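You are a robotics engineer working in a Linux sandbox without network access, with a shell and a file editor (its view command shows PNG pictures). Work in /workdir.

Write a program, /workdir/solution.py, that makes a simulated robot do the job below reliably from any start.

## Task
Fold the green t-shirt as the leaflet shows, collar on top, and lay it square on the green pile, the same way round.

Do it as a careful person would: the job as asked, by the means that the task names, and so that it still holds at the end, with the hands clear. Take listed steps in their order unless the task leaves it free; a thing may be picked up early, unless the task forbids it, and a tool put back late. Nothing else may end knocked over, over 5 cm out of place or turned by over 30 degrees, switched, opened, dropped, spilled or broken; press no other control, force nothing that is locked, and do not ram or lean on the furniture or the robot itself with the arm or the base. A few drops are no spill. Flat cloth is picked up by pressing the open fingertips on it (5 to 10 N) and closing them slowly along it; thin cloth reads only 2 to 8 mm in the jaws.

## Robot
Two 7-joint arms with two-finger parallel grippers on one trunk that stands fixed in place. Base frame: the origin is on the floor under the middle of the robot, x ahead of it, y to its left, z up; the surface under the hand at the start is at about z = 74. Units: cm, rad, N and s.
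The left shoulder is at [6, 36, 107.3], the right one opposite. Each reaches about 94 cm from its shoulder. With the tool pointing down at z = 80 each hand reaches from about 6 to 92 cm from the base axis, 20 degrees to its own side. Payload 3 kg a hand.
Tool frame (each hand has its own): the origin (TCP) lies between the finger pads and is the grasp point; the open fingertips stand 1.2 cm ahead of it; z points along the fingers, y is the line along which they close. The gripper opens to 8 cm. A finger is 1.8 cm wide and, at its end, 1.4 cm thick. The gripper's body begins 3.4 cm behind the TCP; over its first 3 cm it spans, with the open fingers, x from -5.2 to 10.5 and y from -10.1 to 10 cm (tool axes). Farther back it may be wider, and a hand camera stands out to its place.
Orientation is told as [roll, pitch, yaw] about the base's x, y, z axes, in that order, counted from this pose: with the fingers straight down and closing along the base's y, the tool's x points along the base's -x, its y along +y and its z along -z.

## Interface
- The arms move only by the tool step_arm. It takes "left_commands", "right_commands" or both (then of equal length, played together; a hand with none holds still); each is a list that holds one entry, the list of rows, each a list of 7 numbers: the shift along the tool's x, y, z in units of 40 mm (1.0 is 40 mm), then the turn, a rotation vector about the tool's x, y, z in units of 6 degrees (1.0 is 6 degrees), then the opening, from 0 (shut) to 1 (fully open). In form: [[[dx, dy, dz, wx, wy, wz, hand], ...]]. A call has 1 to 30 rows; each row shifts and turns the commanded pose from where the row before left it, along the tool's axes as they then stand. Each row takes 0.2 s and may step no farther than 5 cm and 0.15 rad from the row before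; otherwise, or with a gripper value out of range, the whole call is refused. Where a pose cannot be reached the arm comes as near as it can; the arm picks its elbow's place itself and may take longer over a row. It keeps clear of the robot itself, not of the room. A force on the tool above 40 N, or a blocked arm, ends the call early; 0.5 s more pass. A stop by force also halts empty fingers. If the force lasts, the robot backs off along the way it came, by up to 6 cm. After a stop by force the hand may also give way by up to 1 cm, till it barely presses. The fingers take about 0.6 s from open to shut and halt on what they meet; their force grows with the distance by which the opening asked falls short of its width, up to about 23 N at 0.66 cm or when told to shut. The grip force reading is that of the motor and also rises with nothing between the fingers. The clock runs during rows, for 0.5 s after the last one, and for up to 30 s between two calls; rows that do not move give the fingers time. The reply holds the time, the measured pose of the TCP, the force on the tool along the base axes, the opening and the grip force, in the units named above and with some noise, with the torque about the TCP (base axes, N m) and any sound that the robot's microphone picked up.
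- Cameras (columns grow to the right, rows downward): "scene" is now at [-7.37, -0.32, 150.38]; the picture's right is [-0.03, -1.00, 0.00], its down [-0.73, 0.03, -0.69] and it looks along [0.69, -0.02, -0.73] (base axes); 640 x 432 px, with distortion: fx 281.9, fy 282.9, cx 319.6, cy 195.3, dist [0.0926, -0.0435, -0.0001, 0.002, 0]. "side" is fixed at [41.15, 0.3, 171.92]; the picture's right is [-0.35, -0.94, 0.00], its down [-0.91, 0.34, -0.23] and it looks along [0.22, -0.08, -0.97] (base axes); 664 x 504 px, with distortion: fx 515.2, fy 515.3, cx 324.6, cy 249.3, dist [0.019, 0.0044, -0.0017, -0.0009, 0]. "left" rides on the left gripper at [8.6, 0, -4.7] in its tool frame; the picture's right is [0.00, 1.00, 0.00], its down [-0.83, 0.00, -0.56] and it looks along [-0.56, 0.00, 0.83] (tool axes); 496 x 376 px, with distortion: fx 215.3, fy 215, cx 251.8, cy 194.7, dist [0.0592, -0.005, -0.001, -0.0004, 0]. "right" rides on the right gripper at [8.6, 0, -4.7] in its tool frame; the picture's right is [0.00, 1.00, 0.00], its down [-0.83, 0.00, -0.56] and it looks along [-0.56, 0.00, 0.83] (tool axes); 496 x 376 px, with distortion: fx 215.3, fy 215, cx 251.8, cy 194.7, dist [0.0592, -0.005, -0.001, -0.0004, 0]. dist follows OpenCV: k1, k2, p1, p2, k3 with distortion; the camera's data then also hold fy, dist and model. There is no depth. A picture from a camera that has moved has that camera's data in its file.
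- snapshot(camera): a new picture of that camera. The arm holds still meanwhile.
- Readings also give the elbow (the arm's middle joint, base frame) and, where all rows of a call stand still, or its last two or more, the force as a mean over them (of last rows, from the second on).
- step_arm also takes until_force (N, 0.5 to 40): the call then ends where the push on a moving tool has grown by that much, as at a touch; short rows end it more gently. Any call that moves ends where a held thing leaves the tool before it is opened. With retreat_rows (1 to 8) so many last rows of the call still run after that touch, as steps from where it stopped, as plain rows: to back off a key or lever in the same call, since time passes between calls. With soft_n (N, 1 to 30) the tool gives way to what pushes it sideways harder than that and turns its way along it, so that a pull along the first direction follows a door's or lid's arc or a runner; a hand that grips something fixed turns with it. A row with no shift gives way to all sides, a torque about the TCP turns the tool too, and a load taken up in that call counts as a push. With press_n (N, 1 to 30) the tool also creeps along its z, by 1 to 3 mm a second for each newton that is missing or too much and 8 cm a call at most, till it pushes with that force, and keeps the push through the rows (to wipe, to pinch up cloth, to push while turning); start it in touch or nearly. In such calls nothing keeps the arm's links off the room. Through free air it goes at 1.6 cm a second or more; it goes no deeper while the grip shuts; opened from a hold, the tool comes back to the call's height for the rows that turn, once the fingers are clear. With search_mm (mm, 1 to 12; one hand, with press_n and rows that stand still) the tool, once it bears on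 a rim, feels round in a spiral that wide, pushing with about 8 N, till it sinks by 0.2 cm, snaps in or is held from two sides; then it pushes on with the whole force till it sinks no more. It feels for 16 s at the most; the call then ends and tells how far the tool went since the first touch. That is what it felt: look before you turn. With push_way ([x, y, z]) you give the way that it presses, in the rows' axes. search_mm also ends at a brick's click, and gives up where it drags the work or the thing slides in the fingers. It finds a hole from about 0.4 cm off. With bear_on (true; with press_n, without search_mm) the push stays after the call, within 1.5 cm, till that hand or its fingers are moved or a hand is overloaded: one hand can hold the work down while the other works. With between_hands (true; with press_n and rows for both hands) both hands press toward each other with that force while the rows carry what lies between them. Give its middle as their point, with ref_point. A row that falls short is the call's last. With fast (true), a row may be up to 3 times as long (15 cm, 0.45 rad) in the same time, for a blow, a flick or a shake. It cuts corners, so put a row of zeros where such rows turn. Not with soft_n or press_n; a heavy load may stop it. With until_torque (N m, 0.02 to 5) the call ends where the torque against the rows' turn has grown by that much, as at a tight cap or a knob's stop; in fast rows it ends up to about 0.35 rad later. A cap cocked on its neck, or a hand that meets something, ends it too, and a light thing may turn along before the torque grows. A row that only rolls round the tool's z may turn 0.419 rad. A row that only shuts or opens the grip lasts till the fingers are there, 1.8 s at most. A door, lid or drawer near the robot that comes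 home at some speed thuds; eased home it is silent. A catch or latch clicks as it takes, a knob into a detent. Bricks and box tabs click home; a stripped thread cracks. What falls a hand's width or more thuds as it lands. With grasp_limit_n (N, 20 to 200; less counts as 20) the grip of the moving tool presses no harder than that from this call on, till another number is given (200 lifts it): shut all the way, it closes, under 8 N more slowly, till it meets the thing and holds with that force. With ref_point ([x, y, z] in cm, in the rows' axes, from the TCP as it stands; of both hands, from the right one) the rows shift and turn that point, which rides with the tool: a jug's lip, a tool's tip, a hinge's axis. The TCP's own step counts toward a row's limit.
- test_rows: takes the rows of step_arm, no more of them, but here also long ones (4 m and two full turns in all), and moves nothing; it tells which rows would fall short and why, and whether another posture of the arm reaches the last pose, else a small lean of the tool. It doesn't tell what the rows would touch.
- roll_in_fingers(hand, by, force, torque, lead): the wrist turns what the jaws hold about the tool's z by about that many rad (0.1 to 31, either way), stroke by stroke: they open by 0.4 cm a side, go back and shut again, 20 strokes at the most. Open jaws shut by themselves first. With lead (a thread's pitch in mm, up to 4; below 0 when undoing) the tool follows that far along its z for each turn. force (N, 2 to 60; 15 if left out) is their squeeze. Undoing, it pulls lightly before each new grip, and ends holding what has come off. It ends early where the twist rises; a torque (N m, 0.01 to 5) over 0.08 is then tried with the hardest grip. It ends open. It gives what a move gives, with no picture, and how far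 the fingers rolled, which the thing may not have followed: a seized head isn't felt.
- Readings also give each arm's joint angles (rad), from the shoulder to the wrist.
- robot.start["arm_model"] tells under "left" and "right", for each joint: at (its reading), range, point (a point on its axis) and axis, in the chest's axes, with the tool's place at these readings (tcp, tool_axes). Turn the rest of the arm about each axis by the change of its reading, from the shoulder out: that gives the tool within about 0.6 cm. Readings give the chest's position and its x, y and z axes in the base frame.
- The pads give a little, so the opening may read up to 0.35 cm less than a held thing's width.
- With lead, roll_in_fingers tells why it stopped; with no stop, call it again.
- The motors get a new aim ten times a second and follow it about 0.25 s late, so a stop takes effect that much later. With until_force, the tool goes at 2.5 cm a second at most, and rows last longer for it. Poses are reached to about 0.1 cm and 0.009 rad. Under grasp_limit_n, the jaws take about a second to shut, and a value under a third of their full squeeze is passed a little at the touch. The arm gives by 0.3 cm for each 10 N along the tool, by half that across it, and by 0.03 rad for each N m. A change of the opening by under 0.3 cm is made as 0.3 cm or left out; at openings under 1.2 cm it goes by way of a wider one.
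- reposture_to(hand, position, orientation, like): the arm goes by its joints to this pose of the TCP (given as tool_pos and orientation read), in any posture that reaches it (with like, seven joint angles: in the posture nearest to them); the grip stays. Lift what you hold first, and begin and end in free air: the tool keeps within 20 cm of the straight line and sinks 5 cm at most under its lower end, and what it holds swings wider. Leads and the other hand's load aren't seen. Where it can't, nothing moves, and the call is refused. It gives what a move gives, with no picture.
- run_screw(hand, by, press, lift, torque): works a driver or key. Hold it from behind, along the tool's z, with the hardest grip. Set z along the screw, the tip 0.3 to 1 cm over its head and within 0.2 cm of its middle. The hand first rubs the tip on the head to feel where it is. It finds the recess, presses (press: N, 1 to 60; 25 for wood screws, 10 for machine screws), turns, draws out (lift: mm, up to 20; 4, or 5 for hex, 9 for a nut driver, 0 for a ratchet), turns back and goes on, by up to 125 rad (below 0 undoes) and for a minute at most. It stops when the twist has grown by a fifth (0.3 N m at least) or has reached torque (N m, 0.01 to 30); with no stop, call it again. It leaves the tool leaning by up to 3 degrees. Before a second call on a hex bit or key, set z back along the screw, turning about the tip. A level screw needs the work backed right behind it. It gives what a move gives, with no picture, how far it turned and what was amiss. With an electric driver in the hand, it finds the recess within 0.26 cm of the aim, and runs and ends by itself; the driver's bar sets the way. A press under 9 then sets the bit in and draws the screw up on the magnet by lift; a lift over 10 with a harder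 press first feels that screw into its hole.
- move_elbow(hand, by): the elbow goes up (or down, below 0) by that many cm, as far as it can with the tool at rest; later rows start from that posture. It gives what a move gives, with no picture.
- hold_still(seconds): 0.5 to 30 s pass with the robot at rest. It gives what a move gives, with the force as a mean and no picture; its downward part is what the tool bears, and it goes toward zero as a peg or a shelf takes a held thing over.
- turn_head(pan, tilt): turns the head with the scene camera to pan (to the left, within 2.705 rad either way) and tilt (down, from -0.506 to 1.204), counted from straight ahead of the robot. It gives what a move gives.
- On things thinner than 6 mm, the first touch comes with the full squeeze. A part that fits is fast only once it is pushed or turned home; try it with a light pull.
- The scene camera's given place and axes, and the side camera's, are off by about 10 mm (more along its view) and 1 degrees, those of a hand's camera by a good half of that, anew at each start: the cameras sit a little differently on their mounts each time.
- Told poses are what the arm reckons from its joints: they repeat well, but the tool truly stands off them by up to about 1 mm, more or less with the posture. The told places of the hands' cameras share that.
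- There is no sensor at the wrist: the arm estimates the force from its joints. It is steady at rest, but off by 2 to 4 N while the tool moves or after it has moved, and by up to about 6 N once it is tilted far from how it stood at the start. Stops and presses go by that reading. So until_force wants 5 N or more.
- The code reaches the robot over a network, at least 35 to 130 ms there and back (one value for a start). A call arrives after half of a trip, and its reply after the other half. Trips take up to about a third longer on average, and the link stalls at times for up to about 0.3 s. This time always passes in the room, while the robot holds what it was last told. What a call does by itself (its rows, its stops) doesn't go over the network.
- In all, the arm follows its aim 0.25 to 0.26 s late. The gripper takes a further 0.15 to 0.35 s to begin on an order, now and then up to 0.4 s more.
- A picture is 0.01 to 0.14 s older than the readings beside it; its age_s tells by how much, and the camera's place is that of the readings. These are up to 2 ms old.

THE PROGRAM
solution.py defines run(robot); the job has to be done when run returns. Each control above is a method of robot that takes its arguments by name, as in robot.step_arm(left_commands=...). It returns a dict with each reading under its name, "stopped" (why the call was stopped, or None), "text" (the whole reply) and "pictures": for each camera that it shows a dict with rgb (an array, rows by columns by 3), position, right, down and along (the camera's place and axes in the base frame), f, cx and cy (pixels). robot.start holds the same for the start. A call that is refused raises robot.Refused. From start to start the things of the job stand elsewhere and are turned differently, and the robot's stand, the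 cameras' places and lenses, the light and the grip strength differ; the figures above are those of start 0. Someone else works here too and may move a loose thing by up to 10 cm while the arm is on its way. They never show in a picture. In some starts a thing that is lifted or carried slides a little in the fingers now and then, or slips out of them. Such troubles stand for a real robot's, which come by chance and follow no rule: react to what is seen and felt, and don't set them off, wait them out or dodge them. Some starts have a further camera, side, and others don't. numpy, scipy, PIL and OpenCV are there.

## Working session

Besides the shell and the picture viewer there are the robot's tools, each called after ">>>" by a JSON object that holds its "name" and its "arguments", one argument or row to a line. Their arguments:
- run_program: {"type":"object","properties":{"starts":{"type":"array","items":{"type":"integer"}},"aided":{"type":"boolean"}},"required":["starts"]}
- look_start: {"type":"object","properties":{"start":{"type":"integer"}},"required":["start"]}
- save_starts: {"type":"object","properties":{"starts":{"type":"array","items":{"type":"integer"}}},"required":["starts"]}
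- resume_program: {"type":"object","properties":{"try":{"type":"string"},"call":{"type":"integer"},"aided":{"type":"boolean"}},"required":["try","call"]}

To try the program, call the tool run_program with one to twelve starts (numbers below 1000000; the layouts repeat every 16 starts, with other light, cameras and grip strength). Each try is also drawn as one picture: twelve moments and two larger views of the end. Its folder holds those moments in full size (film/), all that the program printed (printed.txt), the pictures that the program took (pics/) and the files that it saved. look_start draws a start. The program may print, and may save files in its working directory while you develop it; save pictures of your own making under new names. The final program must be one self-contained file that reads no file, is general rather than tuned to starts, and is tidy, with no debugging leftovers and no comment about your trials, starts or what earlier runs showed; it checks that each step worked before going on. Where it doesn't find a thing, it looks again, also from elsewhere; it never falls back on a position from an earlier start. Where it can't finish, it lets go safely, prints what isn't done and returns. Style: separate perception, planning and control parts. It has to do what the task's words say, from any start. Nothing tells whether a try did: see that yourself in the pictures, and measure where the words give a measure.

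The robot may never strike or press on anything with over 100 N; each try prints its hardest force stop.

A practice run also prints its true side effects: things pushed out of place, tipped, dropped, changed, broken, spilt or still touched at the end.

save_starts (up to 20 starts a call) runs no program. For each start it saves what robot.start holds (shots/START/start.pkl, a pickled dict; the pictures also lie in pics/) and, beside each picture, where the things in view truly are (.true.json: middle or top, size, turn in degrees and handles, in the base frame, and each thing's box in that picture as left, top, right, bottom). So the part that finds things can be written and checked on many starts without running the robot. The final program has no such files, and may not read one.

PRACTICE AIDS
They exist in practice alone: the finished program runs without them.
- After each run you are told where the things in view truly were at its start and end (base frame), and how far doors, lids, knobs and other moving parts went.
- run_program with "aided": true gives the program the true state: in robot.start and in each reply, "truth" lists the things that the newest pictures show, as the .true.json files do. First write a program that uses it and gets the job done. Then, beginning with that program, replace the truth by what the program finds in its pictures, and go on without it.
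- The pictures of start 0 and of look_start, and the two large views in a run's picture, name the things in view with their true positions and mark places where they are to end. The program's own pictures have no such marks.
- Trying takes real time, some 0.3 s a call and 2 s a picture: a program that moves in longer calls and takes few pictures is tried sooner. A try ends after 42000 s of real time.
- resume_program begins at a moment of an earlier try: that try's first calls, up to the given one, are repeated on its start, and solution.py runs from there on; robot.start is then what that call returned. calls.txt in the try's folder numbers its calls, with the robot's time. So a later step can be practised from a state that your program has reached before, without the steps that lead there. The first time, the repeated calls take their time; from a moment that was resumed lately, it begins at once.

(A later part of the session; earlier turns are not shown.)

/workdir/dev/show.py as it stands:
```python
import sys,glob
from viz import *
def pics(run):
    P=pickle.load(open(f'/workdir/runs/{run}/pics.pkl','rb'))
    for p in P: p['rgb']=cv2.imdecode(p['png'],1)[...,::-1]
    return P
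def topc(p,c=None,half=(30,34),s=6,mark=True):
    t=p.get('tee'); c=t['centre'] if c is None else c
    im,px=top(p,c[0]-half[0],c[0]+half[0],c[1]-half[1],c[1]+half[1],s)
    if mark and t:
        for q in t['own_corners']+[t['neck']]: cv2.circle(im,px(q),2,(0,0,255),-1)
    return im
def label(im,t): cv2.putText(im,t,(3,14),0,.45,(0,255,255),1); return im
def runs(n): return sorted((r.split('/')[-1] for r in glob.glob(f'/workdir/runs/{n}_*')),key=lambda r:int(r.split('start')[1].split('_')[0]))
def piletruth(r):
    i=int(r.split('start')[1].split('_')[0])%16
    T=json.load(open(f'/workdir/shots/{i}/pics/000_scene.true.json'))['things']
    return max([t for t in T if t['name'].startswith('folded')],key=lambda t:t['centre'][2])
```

```bash
cd /workdir; cat src/e_job.py
```

```text
# ---------------------------------------------------------------- the job

class Job:
    """The steps of the job, each of which looks, acts and checks."""

    def __init__(self, robot):
        self.robot, self.arms, self.mounts = robot, Arms(robot), {}
        self.top = self.pile = self.home = self.room = self.hem = self.pile_place = None
        self.laid = False

    # ---- moving about and looking

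    def view(self, camera):
        time.sleep(0.15)
        return View(self.robot.snapshot(camera=camera)['pictures'][camera], camera, self.mounts.get(camera))

    def raised(self, hand, z=TABLE + 13):
        pose = self.arms.pose(hand)
        return pose.shifted([0, 0, max(0, z - pose.p[2])])

    def fly(self, goals):
        """Takes empty hands to poses high over the table, by way of a better posture where one is needed."""
        ways = {}
        for hand, goal in goals.items():
            if distance(goal.p, self.arms.position(hand)) > 1 or self.arms.twisted(hand):
                clear = self.raised(hand, TABLE + 22)
                ways[hand] = [aloft(hand, clear.p + at(8 * unit(goal.p - clear.p)[:2], 0)), goal]
        if ways and any(self.arms.twisted(hand) for hand in ways):
            self.arms.attempt({hand: [self.raised(hand, TABLE + 20)] for hand in ways})
        elif not ways or not self.arms.attempt(ways, 60):
            return
        for hand in sorted(ways, key=lambda hand: -abs(goals[hand].p[1])):
            self.arms.reposture(hand, goals[hand])

    def look(self, hand, target, height=42):
        goals = {hand: viewpoint(hand, target, height)}
        if not self.arms.holds(other(hand)):
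            goals[other(hand)] = parked(other(hand))
        self.fly(goals)
        return self.view(hand)

    def see_cloth(self, hand, target, height=42):
        low, high = (max(self.room.near_edge - 12, 8), target[1] - 45), (target[0] + 35, target[1] + 45)
        return Cloth(self.look(hand, target, height), low, high, self.pile, self.room.leaflet)

    def see_spread(self, back=21):
        return self.see_cloth('left', self.hem - [back, 0])

    # ---- gripping

    def check_hold(self, hands):
        if not all(self.arms.holds(hand) for hand in hands):
            raise Trouble('the cloth is not between the fingers')

    def carry(self, ways, speed):
        self.arms.move(ways, speed)
        self.check_hold(ways)

    def let_go(self, hands):
        self.arms.grip(hands, 3)
        self.arms.attempt({hand: lifted_off(hand, self.arms.pose(hand)) for hand in hands}, 24)

    def pinch(self, approaches):
        """Presses the open fingertips on the cloth and closes them; takes each hand's pose above and on the cloth.
        Returns whether every hand has got hold."""
        self.arms.move({hand: [self.raised(hand), above, grip.shifted([0, 0, 2.8])]
                        for hand, (above, grip) in approaches.items()})
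        self.arms.move({hand: [grip] for hand, (_, grip) in approaches.items()}, 4.5)
        self.arms.grip(approaches, 0)
        if all(self.arms.holds(hand) for hand in approaches):
            return True
        self.let_go(approaches)
        return False

    def pinch_by_touch(self, hand, grip, start):
        """As pinch, for cloth of unknown thickness that is no higher than `start`."""
        self.arms.move({hand: [self.raised(hand), grip.shifted([0, 0, TABLE + 17 - grip.p[2]]),
                               grip.shifted([0, 0, start + FINGERTIP - grip.p[2]])]})
        self.arms.attempt({hand: [grip]}, 2.5, until_force=7)
        self.arms.grip([hand], 0)
        self.arms.move({hand: [self.arms.pose(hand).shifted([0, 0, 5])]}, 20)
        return self.arms.holds(hand)

    def set_down(self):
        """Lowers whatever the hands hold to the table, lets go and clears the hands."""
        holding = [hand for hand in HANDS if self.arms.holds(hand)]
        if holding and self.hem is not None:
            ways = {}
            for hand in holding:
                p = self.arms.position(hand)
                place = [self.rope_x(), self.hem[1] + 10 * SIGN[hand] * len(holding)]
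                ways[hand] = [aloft(hand, at(place, max(p[2], TABLE + 20))), aloft(hand, at(place, TABLE + 8))]
            self.arms.attempt(ways, 20)
        self.let_go(HANDS)
        self.fly({hand: parked(hand) for hand in HANDS})

    # ---- getting to know the table

    def find_pile(self):
        self.fly({hand: parked(hand) for hand in HANDS})
        for pan in (None, 0.0, -0.45, 0.45):
            if pan is not None:
                self.robot.turn_head(pan=pan, tilt=0.85)
            view = self.view('scene')
            try:
                return view, find_pile_roughly(view, TABLE + 4)
            except Trouble:
                continue
        raise Trouble('the pile is not to be seen')

    def feel_top(self, place):
        touch = pinching('right', place, bearing('right', place), 2, TABLE + 2)
        self.arms.move({'right': [touch.shifted([0, 0, 18]), touch.shifted([0, 0, 8])]})
        self.arms.attempt({'right': [touch]}, 2.5, until_force=6)
        top = self.arms.position('right')[2] - FINGERTIP
        self.arms.move({'right': [touch.shifted([0, 0, 18])]})
        if top < TABLE + 1.5:
            raise Trouble('the pile is not where it was seen')
        return top

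    def survey(self):
        """Finds the pile, tunes the cameras on its print, and decides where to work."""
        self.mounts = {}
        _, rough = self.find_pile()
        near = rough.world(3, 0)
        self.top = self.feel_top(near)
        overview, views = self.find_pile()[0], []
        for hand in ('right', 'left'):
            for pose in calibration_poses(hand, at(near, self.top)):
                self.fly({hand: pose, other(hand): parked(other(hand))})
                views.append(self.view(hand))
        self.mounts = calibrate([overview] + views, near, self.top)
        overview.remount(self.mounts['scene'])
        self.pile = measure_pile(self.look('right', near, 38), near, self.top)
        self.home = self.pile.origin
        self.room = Room(*find_table_edges(overview, self.home, TABLE), *find_leaflet(overview, TABLE))
        self.hem, self.pile_place = lay_out(self.room, self.pile, self.top)

    # ---- sliding the pile

    def see_pile(self):
        view = self.look('right', self.pile.origin, 38)
        if self.laid:
            rim = self.pile.local(measure_stack(view, self.pile, self.top)[0])
            self.pile = self.pile.moved_to(self.pile.world(*np.percentile(rim, [3, 97], axis=0).mean(0)))
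        else:
            self.pile = measure_pile(view, self.pile.origin, self.top)

    def check_pile(self):
        """Looks at the pile again; if someone has moved it, that is where it belongs now."""
        before = self.pile.origin
        self.see_pile()
        if distance(before, self.pile.origin) > 3:
            self.home = self.home + self.pile.origin - before
            self.pile_place = lay_out(self.room, self.pile, self.top)[1]

    def push_pile(self, goal):
        for (face, way, shift), hand in itertools.product(pushes(self.pile, goal), ('right', 'left')):
            for touch in pushing(hand, face, way, self.laid):
                ready, end = touch.shifted(at(-2.5 * way, 0)), touch.shifted(at(shift, 0))
                approach = [ready.shifted([0, 0, 14]), ready.shifted([0, 0, 2])]
                self.fly({other(hand): parked(other(hand))})
                if self.arms.can_follow({hand: approach + [touch, end]}):
                    self.arms.move({hand: approach})
                    self.arms.move({hand: [ready, touch, end]}, 9)
                    self.arms.attempt({hand: [end.shifted(at(-2.5 * way, 0.7)), end.shifted(at(-3.5 * way, 13))]}, 20)
                    self.pile = self.pile.moved_to(self.pile.origin + shift)
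                    return
        raise Trouble('the pile cannot be pushed from any side')

    def slide_pile(self, goal, within):
        for _ in range(4):
            if distance(self.pile.origin, goal) < within:
                return
            self.push_pile(goal)
            self.see_pile()
        if distance(self.pile.origin, goal) > within + 1:
            raise Trouble('the pile does not go where it is pushed')

    def make_room(self):
        if overlap(self.pile, self.pile.origin[None], self.hem[None]).max() > 1:
            self.slide_pile(self.pile_place, 2)

    # ---- step 1: spreading the shirt face down

    def rope_x(self):
        return float(np.clip(self.hem[0] - 20, 42, 52))

    def trail(self, height, length):
        """The left hand lets the shirt hang, then trails it leftward so that its lowest part lies out to the right."""
        start = np.array([self.rope_x(), self.hem[1] - 14])
        self.carry({'left': [self.raised('left', TABLE + 18), aloft('left', at(start, TABLE + height))]}, 40)
        self.arms.grip(['left'], 0)
        self.carry({'left': [aloft('left', at(start + [0, length], TABLE + max(6, height + 4 - length)))]}, 28)

    def draw_out(self):
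        """Takes the shirt anywhere and lays it out long, which brings one of its ends to light."""
        self.fly({hand: parked(hand) for hand in HANDS})
        for deep in (False, True, True):
            if self.laid:
                place = self.pile.origin
            else:
                near = Cloth(self.view('scene'), (self.room.near_edge, -70), (100, 70), self.pile, self.room.leaflet, TABLE + 3).middle()
                place = Cloth(self.look('left', near, 36), near - 25, near + 25, self.pile, self.room.leaflet, TABLE + 3).middle()
            roomy = self.room.far_limit(place[1] - 12, place[1] + 12) > place[0] + 11
            grip = pinching('left', place, -0.6 if roomy else 0, 8, PINCH_HEIGHT if deep else TABLE + 4.4)
            if self.pinch_by_touch('left', grip, TABLE + 9):
                self.laid = False
                self.trail(46, 42)
                self.arms.grip(['left'], 7)
                return
            self.fly({'left': parked('left')})
        raise Trouble('the shirt cannot be picked up')

    def take_end(self, hand, way):
        """Pinches the part of the shirt that lies farthest along `way`."""
        for _ in range(3):
            tip = self.see_cloth(hand, np.array([self.rope_x(), self.hem[1] - 6]), 34).tip(way)
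            if self.pinch_by_touch(hand, pinching(hand, tip, sideways(hand), 3.4, PINCH_HEIGHT - 0.2), TABLE + 3):
                return
        raise Trouble('an end of the shirt cannot be picked up')

    def stretch(self):
        """Holds the shirt up taut between the hands and tells how it hangs."""
        def apart(half):
            return {hand: [aloft(hand, np.array([self.rope_x(), self.hem[1] + SIGN[hand] * half, TABLE + 44]))]
                    for hand in HANDS}

        self.carry(apart(14), 35)
        self.arms.attempt(apart(28), 2.5, until_force=5.5)
        self.check_hold(HANDS)
        return hanging_outline(self.view('scene'), self.arms.position('left'), self.arms.position('right'))

    def lay_from_top(self, drop):
        """Lays the stretched shirt down toward the robot, so that its lower end lies where the hem is to be."""
        first = self.hem[0] - 1
        last = max(first - drop - 3, 31)
        ways = {}
        for hand in HANDS:
            y = self.arms.position(hand)[1] - 0.8 * SIGN[hand]
            stops = (first, drop + 2), (first - 12, drop - 9), (last, max(3, drop + 1 - first + last))
            ways[hand] = [aloft(hand, np.array([x, y, TABLE + z])) for x, z in stops]
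        self.carry(ways, 22)
        self.let_go(HANDS)

    def hang_by_sleeves(self):
        """From one end in the left hand, gets a sleeve into each hand and lays the shirt down. Returns whether it did."""
        for bias in (-0.55, 0.2, -0.9):
            self.trail(56, 34)
            self.take_end('right', unit([bias, -1]))
            square, drop, lowest = self.stretch()
            left_has_hem = drop > 25 and lowest > 0.6
            if square or left_has_hem or bias == -0.9:
                self.lay_from_top(max(drop, 25))
                return square
            self.arms.grip(['right'], 4)
            self.fly({'right': parked('right')})

    def hem_shape(self, cloth, straight):
        shape = cloth.shape(Frame(self.hem, (-1, 0)), straight)
        if abs(shape.width - SHIRT_WIDTH) > 4 or shape.axis[0] > -0.9 or abs(shape.skew) > 0.25:
            raise Trouble('the hem does not lie open')
        return shape

    def lay_from_hem(self, cloth):
        """Lifts the shirt by the corners of its hem and lays it down again, which smooths it."""
        shape = self.hem_shape(cloth, (2, 12))
        spots = {hand: shape.world(*shape.corner(-SIGN[hand], 0.6, 1.6)) for hand in HANDS}
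        grips = {hand: pinching(hand, spot, sideways(hand, heading(-shape.axis)), 3.2) for hand, spot in spots.items()}
        if self.pinch({hand: (grip.shifted([0, 0, 10]), grip) for hand, grip in grips.items()}):
            half = max(distance(*spots.values()), SHIRT_WIDTH - 3.4) / 2
            ways = {hand: hem_lay(hand, spot, self.hem, half) for hand, spot in spots.items()}
            self.carry({hand: way[0] for hand, way in ways.items()}, 30)
            self.carry({hand: way[1] for hand, way in ways.items()}, 22)
            self.let_go(HANDS)

    def is_smooth(self, shape):
        seen_length = min(SHIRT_LENGTH, shape.origin[0] - self.room.near_edge + 1)
        return (abs(shape.width - SHIRT_WIDTH) < 1.6 and shape.scatter < 0.9 and abs(shape.skew) < 0.06
                and shape.length > seen_length - 2
                and all(abs(shape.outermost(s, 22)[1]) > SLEEVE[1] - 5 for s in (1, -1)))

    def spread(self):
        """Returns the outline of the shirt once it lies smooth and face down with its collar toward the robot."""
        self.draw_out()
        for _ in range(4):
            self.take_end('left', np.array([0.0, -1.0]))
            if not self.hang_by_sleeves():
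                continue
            cloth = self.see_spread()
            for _ in range(4):
                self.lay_from_hem(cloth)
                cloth = self.see_spread()
                if cloth.shows_print:
                    break
                shape = self.hem_shape(cloth, (3, 20))
                if self.is_smooth(shape):
                    return shape
        raise Trouble('the shirt does not come to lie smooth and face down')

    # ---- steps 2 and 3: sides and sleeves in, hem up

    def turn_edge(self, plan, shape, straight, speed):
        """Pinches and turns over an edge as `plan` has it for the shirt's outline; looks again after a miss."""
        for _ in range(3):
            ways = plan(shape)
            if self.pinch({hand: way[:2] for hand, way in ways.items()}):
                self.carry({hand: way[2:] for hand, way in ways.items()}, speed)
                return self.let_go(HANDS)
            shape = self.see_spread().shape(shape, straight)
        raise Trouble('an edge of the shirt cannot be picked up')

    def fold_side(self, shape, hem_hand, width, last_height):
        """Folds in the side of the given hand, with its sleeve, so that `width` is left."""
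        s = -SIGN[hem_hand]

        def plan(shape):
            line = s * (width + FOLD_LOSS - shape.width / 2)
            u, v = shape.outermost(s, 22)
            on_table = shape.world(u, v)[0] - self.room.near_edge - 1.2
            spots = {hem_hand: shape.corner(s, 1.7, 0.7),
                     other(hem_hand): (u, v - s * 0.9) if on_table > 0 else (u + on_table, shape.side(s, u + on_table) - s * 0.9)}
            return {hand: side_fold(hand, shape.world(u, v), shape.world(u, 2 * line - v), heading(-shape.axis),
                                    hand == hem_hand, TABLE + 2.1 if hand == hem_hand else last_height)
                    for hand, (u, v) in spots.items()}

        self.turn_edge(plan, shape, (3, 20), 20)
        shape = self.see_spread().shape(shape, (3, 20))
        if abs(shape.width - width) > 1.8 or abs(shape.outermost(s, 0)[1]) > shape.width / 2 + 1.8:
            raise Trouble('a side of the shirt is not folded in neatly')
        return shape

    def fold_hem(self, strip):
        def plan(shape):
            overhangs = shape.world(SHIRT_LENGTH, 0)[0] < self.room.near_edge + 1
            line = (SHIRT_LENGTH if overhangs else shape.length) - self.pile.length - 1.0
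            spots = {hand: shape.corner(-SIGN[hand], 0.8, 1.9) for hand in HANDS}
            return {hand: hem_fold(hand, shape.world(u, np.sign(v) * max(abs(v), 7)),
                                   shape.world(2 * line - u, np.sign(v) * max(abs(v), 7)), heading(-shape.axis))
                    for hand, (u, v) in spots.items()}

        self.turn_edge(plan, strip, (3, 20), 23)
        packet = self.see_packet(strip)
        if abs(packet.width - self.pile.width - 1) > 2.2 or abs(packet.origin[0] - strip.origin[0] + 20) > 3:
            raise Trouble('the hem is not folded up neatly')
        return packet

    def see_packet(self, guess):
        return self.see_cloth('left', self.hem - [29, 0], 34).shape(guess, (2.5, 13))

    # ---- step 4: turning it over on to the pile

    def turn_over(self, packet):
        self.check_pile()
        self.slide_pile(self.pile_place, 1.5)
        self.fly({hand: parked(hand) for hand in HANDS})
        for _ in range(3):
            frame = Frame(packet.origin, -packet.axis)
            grips = {hand: side_by_side(hand, frame, -packet.foot(-7 * SIGN[hand]) - 1.2, 7 * SIGN[hand], TABLE + 1.85,
                                        (0, 0), opening=4.6) for hand in HANDS}
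            if self.pinch({hand: (grip.shifted([0, 3 * SIGN[hand], 10]), grip) for hand, grip in grips.items()}):
                break
            packet = self.see_packet(packet)
        else:
            raise Trouble('the folded shirt cannot be picked up')
        back = min(12, frame.origin[0] - 36)
        self.carry({hand: [side_by_side(hand, frame, u, 7 * SIGN[hand], TABLE + z, (-0.2, 0.6))
                           for u, z in ((-1 - back / 4, 9), (-back, 24), (-back, 32))] for hand in HANDS}, 23)
        ways = {hand: packet_lay(hand, self.pile, self.top, 7 * SIGN[hand]) for hand in HANDS}
        self.carry({hand: way[:1] for hand, way in ways.items()}, 23)
        self.arms.grip(HANDS, 0)
        self.carry({hand: way[1:] for hand, way in ways.items()}, 15)
        self.arms.grip(HANDS, 3)
        self.laid = True
        self.arms.attempt({hand: [way[-1].shifted(at(-1.5 * self.pile.axis, 3.5)), way[-1].shifted(at(-self.pile.axis, 12))]
                           for hand, way in ways.items()}, 20)

    def check_stack(self):
        rim, shows_print = measure_stack(self.look('right', self.pile.origin, 42), self.pile, self.top)
        sticks_out = (np.abs(self.pile.local(rim)) - [self.pile.length / 2, self.pile.width / 2]).max()
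        if not shows_print or sticks_out > 3.5:
            raise Trouble('the shirt does not lie square on the pile')

    def fold_and_stack(self):
        self.make_room()
        width = self.pile.width + 0.1
        shape = self.spread()
        shape = self.fold_side(shape, 'right', (shape.width + width) / 2, TABLE + 2.4)
        strip = self.fold_side(shape, 'left', width, TABLE + 3.2)
        self.turn_over(self.fold_hem(strip))
        self.check_stack()

    def persist(self, step, tries, undone):
        """Runs a step until it succeeds, clearing the hands after each failure. Returns whether it did."""
        for _ in range(tries):
            try:
                step()
                return True
            except (Trouble, self.robot.Refused) as trouble:
                print(f'{step.__name__}: {trouble}')
                try:
                    self.set_down()
                except (Trouble, self.robot.Refused):
                    break
        print(f'Not done: {undone}.')
        return False

    def put_pile_back(self):
        self.slide_pile(self.home, 2.2)

    def clear_hands(self):
        self.fly({hand: parked(hand) for hand in HANDS})


def run(robot):
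    job = Job(robot)
    if job.persist(job.survey, 3, 'the shirt is not folded, as the pile or the leaflet was not found'):
        job.persist(job.fold_and_stack, 4, 'the shirt does not lie neatly folded on the pile')
        job.persist(job.put_pile_back, 2, 'the pile is not back in its place')
    job.persist(job.clear_hands, 1, 'the hands are not clear')
```

```bash
cd /workdir; cat src/d_ctl.py; cat dev/zdev.py dev/v1.py
```

```text
# ---------------------------------------------------------------- control

class Arms:
    """Turns poses into rows for the robot. A hand's state is (x, y, z, yaw, lean x, lean y, opening)."""

    def __init__(self, robot):
        self.robot, self.reading, self.state = robot, robot.start, {}
        for hand in HANDS:
            self._resume(hand, 0.0 if self.reading[hand + '_grip_force'] > 5 else self.width(hand))

    def position(self, hand):
        return np.array(self.reading[hand + '_tool_pos'], float)

    def width(self, hand):
        return float(self.reading[hand + '_gripper_width'])

    def holds(self, hand):
        return self.state[hand][6] == 0 and self.width(hand) > 0.07

    def pose(self, hand):
        state = self.state[hand]
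        return Pose(state[:3], state[3], state[4:6])

    def _resume(self, hand, opening):
        """Takes the measured pose as the one to go on from."""
        axes = Rotation.from_euler('xyz', self.reading[hand + '_orientation']).as_matrix() @ DOWN
        lean = unit(axes[:2, 2]) * np.arccos(np.clip(-axes[2, 2], -1, 1))
        yaw = heading((tool_axes(0, lean) @ DOWN).T @ axes @ DOWN[:, 0])
        middle = bearing(hand, self.position(hand)) + np.mean(YAW_RANGE[hand])
        self.state[hand] = np.r_[self.position(hand), middle + wrap(yaw - middle), lean, opening]

    def _knots(self, hand, poses):
        knots = [self.state[hand]]
        for pose in poses:
            yaw, opening = knots[-1][[3, 6]]
            knots.append(np.r_[pose.p, yaw if pose.yaw is None else pose.yaw, pose.lean,
                               opening if pose.opening is None else pose.opening])
        return np.array(knots)

    def _timed(self, ways, speed):
        """The hands' states row by row; the hands pass their n-th poses together."""
        knots = {hand: self._knots(hand, poses) for hand, poses in ways.items()}
        steps = np.array([np.diff(k, axis=0) for k in knots.values()])
        turns = np.abs(steps[..., 3]) + np.linalg.norm(steps[..., 4:6], axis=-1)
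        spans = np.maximum(np.linalg.norm(steps[..., :3], axis=-1) / (0.2 * speed), turns / (0.36 if speed > 24 else 0.14))
        marks = np.r_[0, np.cumsum(np.maximum(spans.max(0), 1e-3))]
        pace = np.ones(int(np.ceil(marks[-1])))
        if speed > 6:
            pace = np.r_[0.5, pace[1:], 0.5]
        ticks = np.cumsum(pace) / pace.sum() * marks[-1]
        return {hand: np.stack([np.interp(ticks, marks, part) for part in k.T], 1) for hand, k in knots.items()}

    def _rows(self, hand, states):
        rows = []
        for last, state in zip([self.state[hand], *states], states):
            before, after = tool_axes(last[3], last[4:6]), tool_axes(state[3], state[4:6])
            turn = Rotation.from_matrix(before.T @ after).as_rotvec() / np.radians(6)
            rows.append(np.r_[before.T @ (state[:3] - last[:3]) / 4, turn, np.clip(state[6] / 8, 0, 1)].tolist())
        return rows

    def _play(self, states, **options):
        """Runs the rows and returns why they were cut short, if they were."""
        for i in range(0, len(next(iter(states.values()))), 30):
            part = {hand: s[i:i + 30] for hand, s in states.items()}
            self.reading = self.robot.step_arm(**{hand + '_commands': [self._rows(hand, s)] for hand, s in part.items()},
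                                               **options)
            stopped = self.reading['stopped'] or ('out of reach' if 'out of reach' in self.reading['text'] else None)
            for hand, s in part.items():
                self.state[hand] = s[-1].copy()
                if stopped or distance(s[-1][:3], self.position(hand)) > 1.0:
                    self._resume(hand, s[-1][6])
            if stopped:
                return stopped
        return None

    def attempt(self, ways, speed=45.0, **options):
        """Leads each hand through its poses; returns why the move was cut short, if it was."""
        if speed > 24:
            options['fast'] = True
        return self._play(self._timed(ways, speed), **options)

    def move(self, ways, speed=45.0):
        stopped = self.attempt(ways, speed)
        if stopped:
            raise Trouble(f'a move was cut short ({stopped})')

    def can_follow(self, ways):
        """Whether the arms could pass through these poses from where they are; moves nothing."""
        rows = {}
        for hand, poses in ways.items():
            knots = self._knots(hand, poses)
            rows[hand + '_commands'] = [self._rows(hand, np.vstack([(knots[0] + knots[1]) / 2, knots[1:]]))]
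        return 'fall short' not in self.robot.test_rows(**rows)['text']

    def grip(self, hands, opening):
        self._play({hand: np.array([np.r_[self.state[hand][:6], opening]]) for hand in hands})

    def twisted(self, hand):
        """Whether the arm has drifted far from its plain elbow-up posture."""
        joints = self.reading[hand + '_joint angles']
        out = along(bearing(hand, self.position(hand)))
        swing = (np.array(self.reading[hand + '_elbow'][:2]) - SHOULDER[hand][:2]) @ across(out)
        return abs(joints[4]) > 1.2 or joints[5] < 0.2 or abs(joints[2]) > 1.3 or abs(swing) > 12

    def reposture(self, hand, pose):
        """Goes to a pose by the joints, ending in the plain posture."""
        out, wrist = -SIGN[hand] * bearing(hand, pose.p), -SIGN[hand] * (bearing(hand, pose.p) - pose.yaw)
        orientation = Rotation.from_matrix(tool_axes(pose.yaw, pose.lean) @ DOWN).as_euler('xyz')
        self.reading = self.robot.reposture_to(hand=hand, position=pose.p.tolist(), orientation=orientation.tolist(),
                                               like=[out, -0.3, 0.0, 2.4, 0.0, 1.1, wrist])
        self._resume(hand, self.state[hand][6])




# ======================= dev only
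import pickle, traceback, inspect, time
START=None
class Stop(BaseException): pass
class Spy:
    def __init__(s, robot):
        s._r=robot; s.start=robot.start; s.Refused=robot.Refused; s.t0=time.time(); s.n=0; s.f=open('log.txt','w'); s.truth=robot.start.get('truth'); s.pics=[]; s.job=None; s._last=robot.start; s._tee=None; s.data={}
    def say(s,*a): print(*a,file=s.f); s.f.flush()
    def tag(s):
        f=inspect.currentframe(); names=[]
        while f:
            if isinstance(f.f_locals.get('self'),Job) and f.f_code.co_name not in('persist','fold_and_stack','view','look','carry','see_cloth'): names.append(f.f_code.co_name)
            f=f.f_back
        return '/'.join(names[::-1][:4])
    def dump(s): pickle.dump(s.pics,open('pics.pkl','wb')); pickle.dump(s.data,open('data.pkl','wb'))
    def __getattr__(s,name):
        if name.startswith('_'): raise AttributeError(name)
        fn=getattr(s._r,name)
        def call(**kw):
            try: r=fn(**kw)
            except s.Refused as e:
                s.n+=1; s.say(f'#{s.n} REFUSED {name} [{s.tag()}] {str(e)[:200]}'); raise
            s.n+=1
            if r.get('truth'): s.truth=r['truth']
            for t in s.truth or []:
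                if t['name']=='green t-shirt': s._tee=t
            if name=='snapshot':
                c=kw['camera']; p=dict(r['pictures'][c]); s.say(f'#{s.n} snap {c} [{s.tag()}] pic{len(s.pics)}')
                p['png']=cv2.imencode('.jpg',np.ascontiguousarray(p.pop('rgb')[...,::-1]),[1,97])[1]
                p.update(cam=c,tag=s.tag(),tee=s._tee,n=s.n,truth=s.truth,mount=s.job.mounts.get(c) if s.job else None,reading={k:v for k,v in s._last.items() if k not in('pictures','text','truth','arm_model')}); s.pics.append(p); s.dump()
            elif name=='test_rows': s.say(f'#{s.n} test [{s.tag()}]',r['text'][:150])
            elif 'left_tool_pos' in r:
                s._last=r
                hs=[h for h in('left','right') if h+'_commands' in kw or kw.get('hand')==h]
                s.say(f"#{s.n} {time.time()-s.t0:.0f}s clk{r['clock']} [{s.tag()}] {name if name!='step_arm' else ''} "+' '.join(f"{h[0].upper()}{np.round(r[h+'_tool_pos'],1).tolist()} F{r[h+'_contact_force']} w{r[h+'_gripper_width']} q{np.round(r[h+'_joint angles'],1).tolist()}".replace(', ',',') for h in hs)+(f" STOP {r['stopped'][:110]}" if r['stopped'] else ''))
                extra=[l for l in r['text'].split('\n') if ':' not in l[:32] or 'sound' in l or 'short' in l or 'reach' in l]
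                extra=[l[:200] for l in extra if 'joints allow' not in l and not l.startswith('stopped')]
                if extra: s.say('      TEXT',extra)
            return r
        return call
def _brief(x):
    if isinstance(x,Shape): return f"Shape o{x.origin.round(1)} a{np.degrees(heading(-x.axis)):.1f} w{x.width:.1f} l{x.length:.1f} sc{x.scatter:.2f} sk{x.skew:.2f} out{[np.round(x.outermost(k,min(22,x.length/2)),1).tolist() for k in(1,-1)]}"
    if isinstance(x,Pile): return f"Pile {x.origin.round(1)} a{np.degrees(heading(x.axis)):.1f} {x.length:.1f}x{x.width:.1f}"
    if isinstance(x,tuple): return str([_brief(y) for y in x])
    if isinstance(x,np.ndarray): return str(x.round(1).tolist()) if x.size<9 else 'arr'
    return str(round(x,2) if isinstance(x,float) else x)[:150]
def _watch(S,owner,name):
    fn=owner[name] if isinstance(owner,dict) else getattr(owner,name)
    def w(*a,**k):
        r=fn(*a,**k); S.say('   >>',name,_brief(r)); return r
    w.__name__=name
    if isinstance(owner,dict): owner[name]=w
    else: setattr(owner,name,w)
_run=run; _Job_init=Job.__init__; _Tr_init=Trouble.__init__
def run(robot):
    S=Spy(robot)
    def init(self,r): _Job_init(self,r); S.job=self
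    Job.__init__=init
    troubles=[]
    def tinit(self,m): _Tr_init(self,m); S.say('   !! TROUBLE',m); troubles.append(m)
    Trouble.__init__=tinit
    for n in('measure_pile','hanging_outline','lay_out','find_table_edges'): _watch(S,globals(),n)
    for n in('shape','tip','middle'): _watch(S,Cloth,n)
    for n in('feel_top','is_smooth'): _watch(S,Job,n)
    globals()['print']=lambda *a,**k:(S.f.write(' '.join(map(str,a))+'\n'),S.f.flush())
    try: dev(S)
    except Stop: S.say('DEV STOP')
    except Exception: S.say('EXC',traceback.format_exc())
    j=S.job
    if j is not None: S.data.update({k:(v if k not in('pile','room') or v is None else {a:(vars(b) if isinstance(b,Frame) else b) for a,b in vars(v).items()}) for k,v in vars(j).items() if k not in('robot','arms')})
    S.dump()
def dev(S):
    job=Job(S)
    if job.persist(job.survey,2,'survey'):
        job.persist(job.fold_and_stack,1,'fold')
        job.persist(job.put_pile_back,1,'back')
        job.look('right',job.pile.origin,42)
```

```bash
cd /workdir; cat src/b_per.py
```

```text
# ---------------------------------------------------------------- perception

class View:
    """A picture and its camera, corrected by the error of the camera's mount."""

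    def __init__(self, picture, camera, mount=None):
        self.picture, self.camera = picture, camera
        self.told_axes = np.array([picture['right'], picture['down'], picture['along']], float).T
        self.remount(np.zeros(6) if mount is None else mount)

    def remount(self, mount):
        self.place = np.array(self.picture['position'], float) + self.told_axes @ mount[:3]
        self.axes = self.told_axes @ spin(mount[3:])

    def project(self, points):
        lens = self.picture
        q = (np.asarray(points, float) - self.place) @ self.axes
        depth = np.maximum(q[..., 2], 1e-3)
        x, y = q[..., 0] / depth, q[..., 1] / depth
        k1, k2, p1, p2, k3 = lens['dist']
        outside = x * x + y * y > 2.6
        r2 = np.minimum(x * x + y * y, 2.6)
        gain = 1 + r2 * (k1 + r2 * (k2 + r2 * k3))
        u = lens['f'] * (x * gain + 2 * p1 * x * y + p2 * (r2 + 2 * x * x)) + lens['cx']
        v = lens['fy'] * (y * gain + 2 * p2 * x * y + p1 * (r2 + 2 * y * y)) + lens['cy']
        return np.clip(np.stack([np.where(outside, -1e3, u), v], -1), -1e4, 1e4)

    def sample(self, points):
        rgb = np.ascontiguousarray(self.picture['rgb'])
        u, v = np.moveaxis(self.project(points).astype(np.float32), -1, 0)
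        seen = (u > 1) & (u < rgb.shape[1] - 2) & (v > 1) & (v < rgb.shape[0] - 2)
        return cv2.remap(rgb, u, v, cv2.INTER_LINEAR).astype(np.float32), seen


class Chart:
    """A view resampled on the level plane at `depth`, or on the upright plane x = `depth`."""

    def __init__(self, view, low, high, depth, cell=0.2, upright=False, least_green=0.06):
        self.cell = cell
        a, b = np.meshgrid(np.arange(low[0], high[0], cell), np.arange(low[1], high[1], cell), indexing='ij')
        self.xy = np.stack([a, b], -1)
        self.rgb, self.seen = view.sample(np.insert(self.xy, 0 if upright else 2, depth, axis=-1))
        red, green, blue = np.moveaxis(cv2.GaussianBlur(self.rgb, (0, 0), 0.6), -1, 0)
        greenness = (green - red) / (green + red + 8)
        sure = (greenness > 0.15) & (green > blue) & self.seen
        rest = self.seen & ~sure
        level = (np.median(greenness[sure]) + np.median(greenness[rest])) / 2 if sure.any() and rest.any() else 0.15
        self.green = (greenness > np.clip(level, least_green, 0.17)) & (green > 0.98 * blue) & self.seen
        pale = np.minimum(red, green)
        self.yellow = (pale - blue > np.minimum(0.42 * pale, 55)) & (red > 0.85 * green) & (green > 0.68 * red) & self.seen

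    def cells(self, length):
        return int(round(length / self.cell))

    def area(self, mask):
        return float(mask.sum()) * self.cell ** 2

    def middle(self, mask):
        return self.xy[mask].mean(0)

    def blobs(self, mask, least):
        """The connected parts of a mask that cover `least` cm2 or more, largest first."""
        _, labels, stats, _ = cv2.connectedComponentsWithStats(mask.astype(np.uint8), connectivity=4)
        areas = stats[1:, cv2.CC_STAT_AREA] * self.cell ** 2
        return [labels == k + 1 for k in np.argsort(-areas) if areas[k] >= least]

    def rim(self, mask):
        outline = max(contours(mask), key=len)[:, 0]
        return self.xy[outline[:, 1], outline[:, 0]]

    def covers(self, points):
        """Which cells lie within the convex hull of these points."""
        cells = np.round((np.asarray(points) - self.xy[0, 0]) / self.cell).astype(np.int32)
        mask = np.zeros(self.seen.shape, np.uint8)
        return cv2.fillConvexPoly(mask, cv2.convexHull(np.ascontiguousarray(cells[:, ::-1])), 1) > 0


def contours(mask):
    return cv2.findContours(mask.astype(np.uint8), cv2.RETR_EXTERNAL, cv2.CHAIN_APPROX_NONE)[0]


def filled(mask):
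    return cv2.drawContours(np.zeros(mask.shape, np.uint8), contours(mask), -1, 1, -1) > 0


def grown(mask, cells):
    disc = cv2.getStructuringElement(cv2.MORPH_ELLIPSE, (2 * abs(cells) + 1,) * 2)
    return (cv2.dilate if cells > 0 else cv2.erode)(mask.astype(np.uint8), disc) > 0


def fit_line(x, y):
    """The line (slope, offset) that most of the points follow, and their scatter about it."""
    if len(x) < 8 or np.ptp(x) < 2:
        raise Trouble('an edge of the shirt is not to be seen')
    weight = np.ones(len(x))
    for _ in range(5):
        line = np.polyfit(x, y, 1, w=weight)
        miss = y - np.polyval(line, x)
        weight = 1 / np.sqrt(1 + (miss / 0.3) ** 2)
    return line, float(np.percentile(np.abs(miss), 90))


class Shape(Frame):
    """An outline with one square end and two sides that are straight for a stretch of u.
    u runs from that end, v from the middle between the sides; the given frame is a first guess."""

    def __init__(self, points, origin, axis, straight):
        super().__init__(origin, axis)
        u, v = self.local(points).T
        near = u < u.min() + 12
        middle = (v[near].min() + v[near].max()) / 2
        end = near & (np.abs(v - middle) < 0.3 * np.ptp(v[near]))
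        (slope, start), _ = fit_line(v[end] - middle, u[end])
        self.origin, self.axis = self.world(start, middle), along(heading(self.axis) - np.arctan(slope))
        for _ in range(4):
            u, v = self.local(points).T
            body = (u > straight[0]) & (u < straight[1])
            (left, left_scatter), (right, right_scatter) = (fit_line(u[body & (v * s > 0)], v[body & (v * s > 0)])
                                                            for s in (1, -1))
            self.width = float(np.polyval(left - right, np.mean(straight)))
            end = (u < 7) & (np.abs(v) < self.width / 2 - 2.5)
            (self.skew, start), end_scatter = fit_line(v[end], u[end])
            self.scatter = max(left_scatter, right_scatter, end_scatter)
            slope, offset = (left + right) / 2
            self.origin, self.axis = self.world(start, offset), along(heading(self.axis) + np.arctan(slope))
        self.u, self.v = self.local(points).T
        self.length = float(self.u[np.abs(self.v) < 8].max(initial=0))

    def _share(self, values, percent):
        if not len(values):
            raise Trouble('a corner of the shirt is not to be seen')
        return float(np.percentile(values, percent))

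    def side(self, s, u):
        """v of the outline at u, on the side whose sign is s."""
        return s * self._share(s * self.v[(np.abs(self.u - u) < 0.9) & (self.v * s > 0)], 95)

    def foot(self, v):
        """u of the square end at v."""
        return self._share(self.u[(np.abs(self.v - v) < 0.9) & (self.u < 12)], 20)

    def corner(self, s, from_end, from_side):
        """(u, v) of a point just inside a corner of the square end."""
        v = self.side(s, self.foot(s * (self.width / 2 - 3)) + 2) - s * from_side
        return self.foot(v - s * max(0, 2 - from_side)) + from_end, v

    def outermost(self, s, start):
        """(u, v) of the outline's widest bulge on side s, beyond u = start."""
        reach = np.where(self.u > start, self.v * s, -99)
        best = reach > reach.max() - 1.2
        return float(np.median(self.u[best])), s * float(np.median(reach[best]))


class Cloth:
    """The loose shirt as a view shows it on the table, with the pile left out."""

    def __init__(self, view, low, high, pile, leaflet, z=TABLE + 0.6):
        wide = view.camera == 'scene'
        self.chart = chart = Chart(view, low, high, z, 0.5 if wide else 0.2, least_green=0.14 if wide else 0.06)
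        apart = ~grown(chart.covers(pile.corners()), chart.cells(3 if wide else 1.2)) & (leaflet.local(chart.xy)[..., 0] < 6)
        blobs = chart.blobs(grown(grown(chart.green, 2), -2) & apart, 100)
        if not blobs:
            raise Trouble('the shirt is not to be seen')
        self.mask = filled(blobs[0])
        self.rim, self.area = chart.rim(self.mask), chart.area(self.mask)
        self.shows_print = chart.area(grown(self.mask & ~blobs[0], -1)) > 12

    def _depth(self):
        return cv2.distanceTransform(self.mask.astype(np.uint8), cv2.DIST_L2, 5) * self.chart.cell

    def middle(self):
        depth = self._depth()
        return self.chart.middle(depth > 0.85 * depth.max())

    def tip(self, way):
        """A place to pinch just inside the part that lies farthest along `way`."""
        points = self.chart.xy[self._depth() > 1.1]
        return points[np.argmax(points @ way)]

    def shape(self, guess, straight):
        return Shape(self.rim, guess.origin, guess.axis, straight)


def hanging_outline(view, left, right):
    """For a shirt stretched between two hands: whether it hangs as a square with a level hem,
    how deep it hangs, and where its lowest part is (0 at the right hand, 1 at the left)."""
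    chart = Chart(view, (right[1], TABLE + 3), (left[1], left[2] - 3), (left[0] + right[0]) / 2, 0.4, True, 0.13)
    held = [blob for blob in chart.blobs(grown(grown(chart.green, 1), -1), 100) if blob[:, -8:].any()]
    if not held:
        return False, 0.0, 0.5
    drops = np.where(held[0], left[2] - chart.xy[..., 1], 0).max(1)
    deepest = np.percentile(drops, 95)
    level = (drops > deepest - 5).sum() * chart.cell
    square = deepest > 0.65 * SHIRT_LENGTH and level > 0.78 * SHIRT_WIDTH
    return square, float(deepest), float(np.mean(np.flatnonzero(drops >= deepest)) / len(drops))


def print_marks(view, near, z):
    """Three marks of a shirt's print near a place: the sun, and the white part's left and right end."""
    chart = Chart(view, near - 22, near + 22, z)
    blue = chart.rgb[..., 2]
    body = filled(grown(grown(chart.green, 5), -5))
    for sun in chart.blobs(chart.yellow & grown(body, -4), 6):
        middle = chart.middle(sun)
        close = (distance(chart.xy, middle) < 14.5) & body
        base, bright = np.median(blue[chart.green & close]), np.percentile(blue[close], 93)
        weight = np.clip((blue - base) / max(bright - base, 1) * 2.5 - 0.75, 0, 1) * close
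        parts = chart.blobs(weight > 0.5, 3)
        if chart.area(sun) > 20 or bright < 1.4 * base or not parts:
            continue
        white = np.any(parts, axis=0)
        if not 35 < chart.area(white) < 110 or not chart.seen[grown(white | sun, 3)].all():
            continue
        white = grown(white, 2)
        centre = np.average(chart.xy[white], 0, weight[white])
        spread, axes = np.linalg.eigh(np.cov(chart.xy[white].T, aweights=weight[white]))
        arm = axes[:, 1] * np.sqrt(spread[1]) * np.sign(across(middle - centre) @ axes[:, 1])
        return np.array([middle, centre + arm, centre - arm])
    return None


def print_frame(marks):
    """The print's own axes: u points to the collar."""
    return Frame(marks.mean(0), across(marks[2] - marks[1]))


def calibrate(views, near, top):
    """Each camera's mount error, such that all views agree on where the pile's print is."""
    cameras = sorted({view.camera for view in views})
    scale = np.concatenate([np.repeat([1.0, 0.017] if c == 'scene' else [0.55, 0.01], 3) for c in cameras])
    found = [(view, print_marks(view, near, top)) for view in views]
    found = [(view, marks) for view, marks in found if marks is not None]
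    if any(sum(view.camera == hand for view, _ in found) < 2 for hand in HANDS):
        raise Trouble('the print on the pile was not seen often enough')
    pixels = [view.project(np.insert(marks, 2, top, axis=1)) for view, marks in found]

    def mounts(x):
        return dict(zip(cameras, (x[6:] * scale).reshape(-1, 6)))

    def misfit(x):
        marks, errors, mount = np.insert(x[:6].reshape(3, 2), 2, top, axis=1), [x[6:]], mounts(x)
        for (view, _), seen in zip(found, pixels):
            view.remount(mount[view.camera])
            error = view.project(marks) - seen
            errors += [error.mean(0) / 0.5, (error - error.mean(0)).ravel() / 0.35]
        return np.concatenate(errors)

    first = np.r_[np.median([marks for _, marks in found], 0).ravel(), np.zeros(len(scale))]
    return mounts(least_squares(misfit, first, loss='soft_l1', f_scale=2.0, max_nfev=12).x)


def find_pile_roughly(view, z):
    """Where the pile's print is, from a view of the whole table."""
    chart = Chart(view, (15, -75), (100, 75), z, 0.4, least_green=0.14)
    for sun in chart.blobs(chart.yellow & filled(grown(grown(chart.green, 3), -3)), 4):
        marks = print_marks(view, chart.middle(sun), z)
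        if marks is not None:
            return print_frame(marks)
    raise Trouble('the pile is not to be seen')


def measure_pile(view, near, top):
    """The pile's top shirt, from a view from above."""
    marks = print_marks(view, near, top)
    if marks is None:
        raise Trouble('the pile is not where it was')
    frame = print_frame(marks)
    chart = Chart(view, frame.origin - 22, frame.origin + 22, top - 1)
    u, v = np.moveaxis(frame.local(chart.xy), -1, 0)
    body = filled(grown(grown(chart.green & (np.abs(v) < 14) & (np.abs(u - 4) < 16), 3), -3))
    shape = Shape(chart.rim(chart.blobs(body, 0)[0]), frame.world(-6, 0), frame.axis, (2.5, 18))
    return Pile(shape.world(shape.length / 2, 0), shape.axis, shape.length, shape.width)


def measure_stack(view, pile, top):
    """The outline of the pile with the shirt on it, and whether the shirt's print shows."""
    chart = Chart(view, pile.origin - 26, pile.origin + 26, top + 1)
    blobs = chart.blobs(filled(grown(grown(chart.green, 3), -3)), 150)
    if not blobs:
        raise Trouble('the pile is not where it was')
    return chart.rim(blobs[0]), print_marks(view, pile.origin, top + 2) is not None


def find_leaflet(view, z):
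    """The foot of the leaflet as a frame (u points behind it), and half its width."""
    chart = Chart(view, (45, -75), (125, 75), z, 0.5)
    blue = chart.rgb[..., 2]
    white = (blue > 1.5 * np.median(blue[chart.seen])) | (blue > 215)
    for sheet in chart.blobs(grown(grown(white & chart.seen, 2), -2), 400):
        if chart.area(chart.covers(chart.xy[sheet]) & chart.green) < 60:
            continue
        outline = cv2.approxPolyDP(cv2.convexHull(chart.rim(sheet).astype(np.float32)), 1.5, True)[:, 0]
        sides = [(a, b) for a, b in zip(outline, np.roll(outline, 1, 0))
                 if abs(b[1] - a[1]) > max(25, abs(b[0] - a[0]))]
        if sides:
            a, b = sorted(min(sides, key=lambda side: side[0][0] + side[1][0]), key=lambda p: p[1])
            return Frame((a + b) / 2, across(a - b)), float(distance(a, b)) / 2
    raise Trouble('the leaflet is not to be seen')


def find_table_edges(view, pile, z):
    """x of the table's near edge and y of its right edge, where it turns dark."""
    chart = Chart(view, (8, -85), (pile[0] + 22, 25), z, 0.5)
    x, y = chart.xy[:, 0, 0], chart.xy[0, :, 1]
    light = np.ma.masked_array(chart.rgb[..., 0], ~chart.seen | grown(filled(chart.green), 4))
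    wood = np.ma.median(light[x > pile[0] - 8])
    rows = np.ma.median(light[:, y > -20], axis=1).filled(wood)
    near = max(x[(rows < 0.6 * wood) & (x < pile[0])], default=x[0])
    columns = np.ma.median(light[x > near + 8], axis=0).filled(0)
    return float(near), float(max(y[(columns < 0.55 * wood) & (y < pile[1] - 8)], default=y[0]))
```

```bash
cd /workdir; ls runs | tail -5; ls runs/* -d | head -30 | tr '\n' ' '; echo; grep -h -o "STOP .*" runs/016*/log.txt | cut -c1-110 | sed 's/[0-9.]\+/N/g' | sort | uniq -c; cat dev/sm.py; cat dev/p3.py; cat dev/ev.py
```

```text
016_start5
016_start7
016_start8
017_start0
018_start11
runs/002_start0 runs/003_start6 runs/003_start8 runs/003_start9 runs/004_start0 runs/004_start12 runs/004_start13 runs/004_start15 runs/004_start16 runs/004_start21 runs/004_start25 runs/004_start29 runs/004_start5 runs/004_start6 runs/004_start8 runs/004_start9 runs/005_start0 runs/006_start0 runs/007_start0 runs/008_start0 runs/009_start0 runs/010_start0 runs/011_start1 runs/011_start10 runs/011_start11 runs/011_start14 runs/011_start2 runs/011_start21 runs/011_start25 runs/011_start29 
      2 STOP stopped in row N (left hand): the arm was blocked (arm near the other arm); the commanded pose is now the
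     16 STOP stopped in row N (left hand): the force on the tool changed by as much as was asked; the commanded pose 
     24 STOP stopped in row N (left hand): the force on the tool changed by as much as was asked; the commanded pose n
      1 STOP stopped in row N (left hand): the held thing left the tool; the commanded pose is now the measured one
     24 STOP stopped in row N (right hand): the force on the tool changed by as much as was asked; the commanded pose
     42 STOP stopped in row N (right hand): the force on the tool changed by as much as was asked; the commanded pose 
     11 STOP stopped in row N (right hand): the force on the tool passed its limit at N N (the readings are from aft
      3 STOP stopped in row N (right hand): the force on the tool passed its limit at N N (the readings are from afte
      1 STOP stopped in row N (right hand): the held thing left the tool; the commanded pose is now the measured one
import sys,re
from show import runs
def short(l):
    l=l.strip()
    m=re.match(r'#(\d+) \S+ clk(\S+) \[(\S*)\].*STOP (.*)',l)
    if m:
        if 'as much as was asked' in m[4]: return None
        return f"#{m[1]} STOP[{m[3].split('/')[-1]}] {'40N' if '40 N' in m[4] else m[4][15:75]}"
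    if l.startswith('!!'): return l[:60]
    if l.startswith('TEXT'):
        m=re.search(r'(left|right) hand out.*\(row \d+: ([^;]*); short by ([\d.]+)',l); return f"short {m[1][0]} {m[2][-18:]} {m[3]}" if m else l[:80]
    if 'hanging_outline' in l: return 'hang'+l.split('outline')[1].replace("'",'').replace('True','T').replace('False','F').replace(' ','')
    if '>> shape' in l and len(sys.argv)>2: return '\n   '+l[15:].replace('  ',' ')
    if '>> is_smooth' in l: return 'sm'+l.split()[-1][0]
    if 'EXC' in l or 'Error' in l or 'REFUSED' in l: return l[:200]
    if '>> lay_out' in l: return l[11:].replace("'",'').replace('.0','')
for r in runs(sys.argv[1]):
    if len(sys.argv)>2 and sys.argv[2]!='a' and r.split('start')[1] not in sys.argv[2:]: continue
    print(r[4:],' | '.join(filter(None,map(short,open(f'../runs/{r}/log.txt')))))
def probe(S,A,ways):
    rows={}
    for h,w in ways.items():
        k=A._knots(h,w); rows[h+'_commands']=[A._rows(h,np.vstack([(k[0]+k[1])/2,k[1:]]))]
    try: r=S._r.test_rows(**rows)
    except Exception as e: return 'REFUSED '+str(e)
    return r['text']
def dev(S):
    A=Arms(S); out={}
    try:
        A.move({h:[parked(h)] for h in HANDS})
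        for x,y in ((34,0),(39,2),(46,2),(53,9),(72,9)):
          for sp in (0,.06,.12,.18,.24):
            for half in (5,5.5,6,6.5,7,7.5):
                F=Frame((x,y),(1,0)); w={}
                for h in HANDS:
                    g=side_by_side(h,F,0,half*SIGN[h],75.85,(0,0),sp,4.6); w[h]=[g.shifted([0,3*SIGN[h],10]),g.shifted([0,0,3]),g]
                out['pinch',x,y,sp,half]=probe(S,A,w)
        for x,y,a in ((42,-41,0),(45,-33,-19),(48,-25,26),(57,-30,14),(65,-20,-3),(66,-24,33),(58,-25,-17)):
          for sp in (0,.06,.12,.18,.24):
            for half in (6,6.5,7,7.5):
                F=Frame((x,y),along(np.radians(a))); w={}
                for h in HANDS:
                    w[h]=[side_by_side(h,Frame((38,0),(1,0)),0,half*SIGN[h],106,(-.2,.6),sp)]+[side_by_side(h,F,u,half*SIGN[h],78.2+z,(0,min(.85,.2+.04*z)),sp) for u,z in LAY_PATH]
                    w[h].append(w[h][-1].shifted(at(-F.axis,9)))
                out['lay',x,y,a,sp,half]=probe(S,A,w)
    except Exception: S.say(traceback.format_exc())
    pickle.dump(out,open('probe.pkl','wb'))
"""final stack against the truth"""
import sys
from show import *
exec(''.join(open(f'../src/{f}.py').read() for f in('a_head',)))
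for r in runs(sys.argv[1]):
    P=pics(r)
    for p in P:
        if not any(k in p['tag'] for k in('check_stack','see_packet','see_stack')) and p is not P[-1]: continue
        t=p['tee']
        if t is None: continue
        if t['centre'][2]<78:
            if 'see_packet' in p['tag']:
                c=np.array(t['corners']); d=[round(float(np.linalg.norm(c[i,:2]-c[(i+1)%4,:2])),1) for i in range(4)]; print(r[4:],'  packet',d,'top',round(t['top_z']-74,1))
            continue
        pl=None
        for q in P[:P.index(p)+1] if False else P:
            f=[x for x in q['truth'] or [] if x['name'].startswith('folded')]
            if f: pl=max(f,key=lambda x:x['centre'][2])
            if q is p: break
        F=Frame(pl['centre'][:2],along(np.radians(pl['yaw']+90)))
        c=F.local(np.array(t['corners'])[:,:2]); c=c[np.argsort(np.arctan2(c[:,1],c[:,0]))]
        print(r[4:],p['tag'][-11:],'corners',c.round(1).tolist(),'top',round(t['top_z']-78.2,1),'neck',F.local(t['neck'][:2]).round(1),'hem',F.local(np.array(t['own_corners'])[:2,:2]).round(1).tolist(),'pile moved',(F.origin-piletruth(r)['centre'][:2]).round(1),pl['yaw']-piletruth(r)['yaw'])
```

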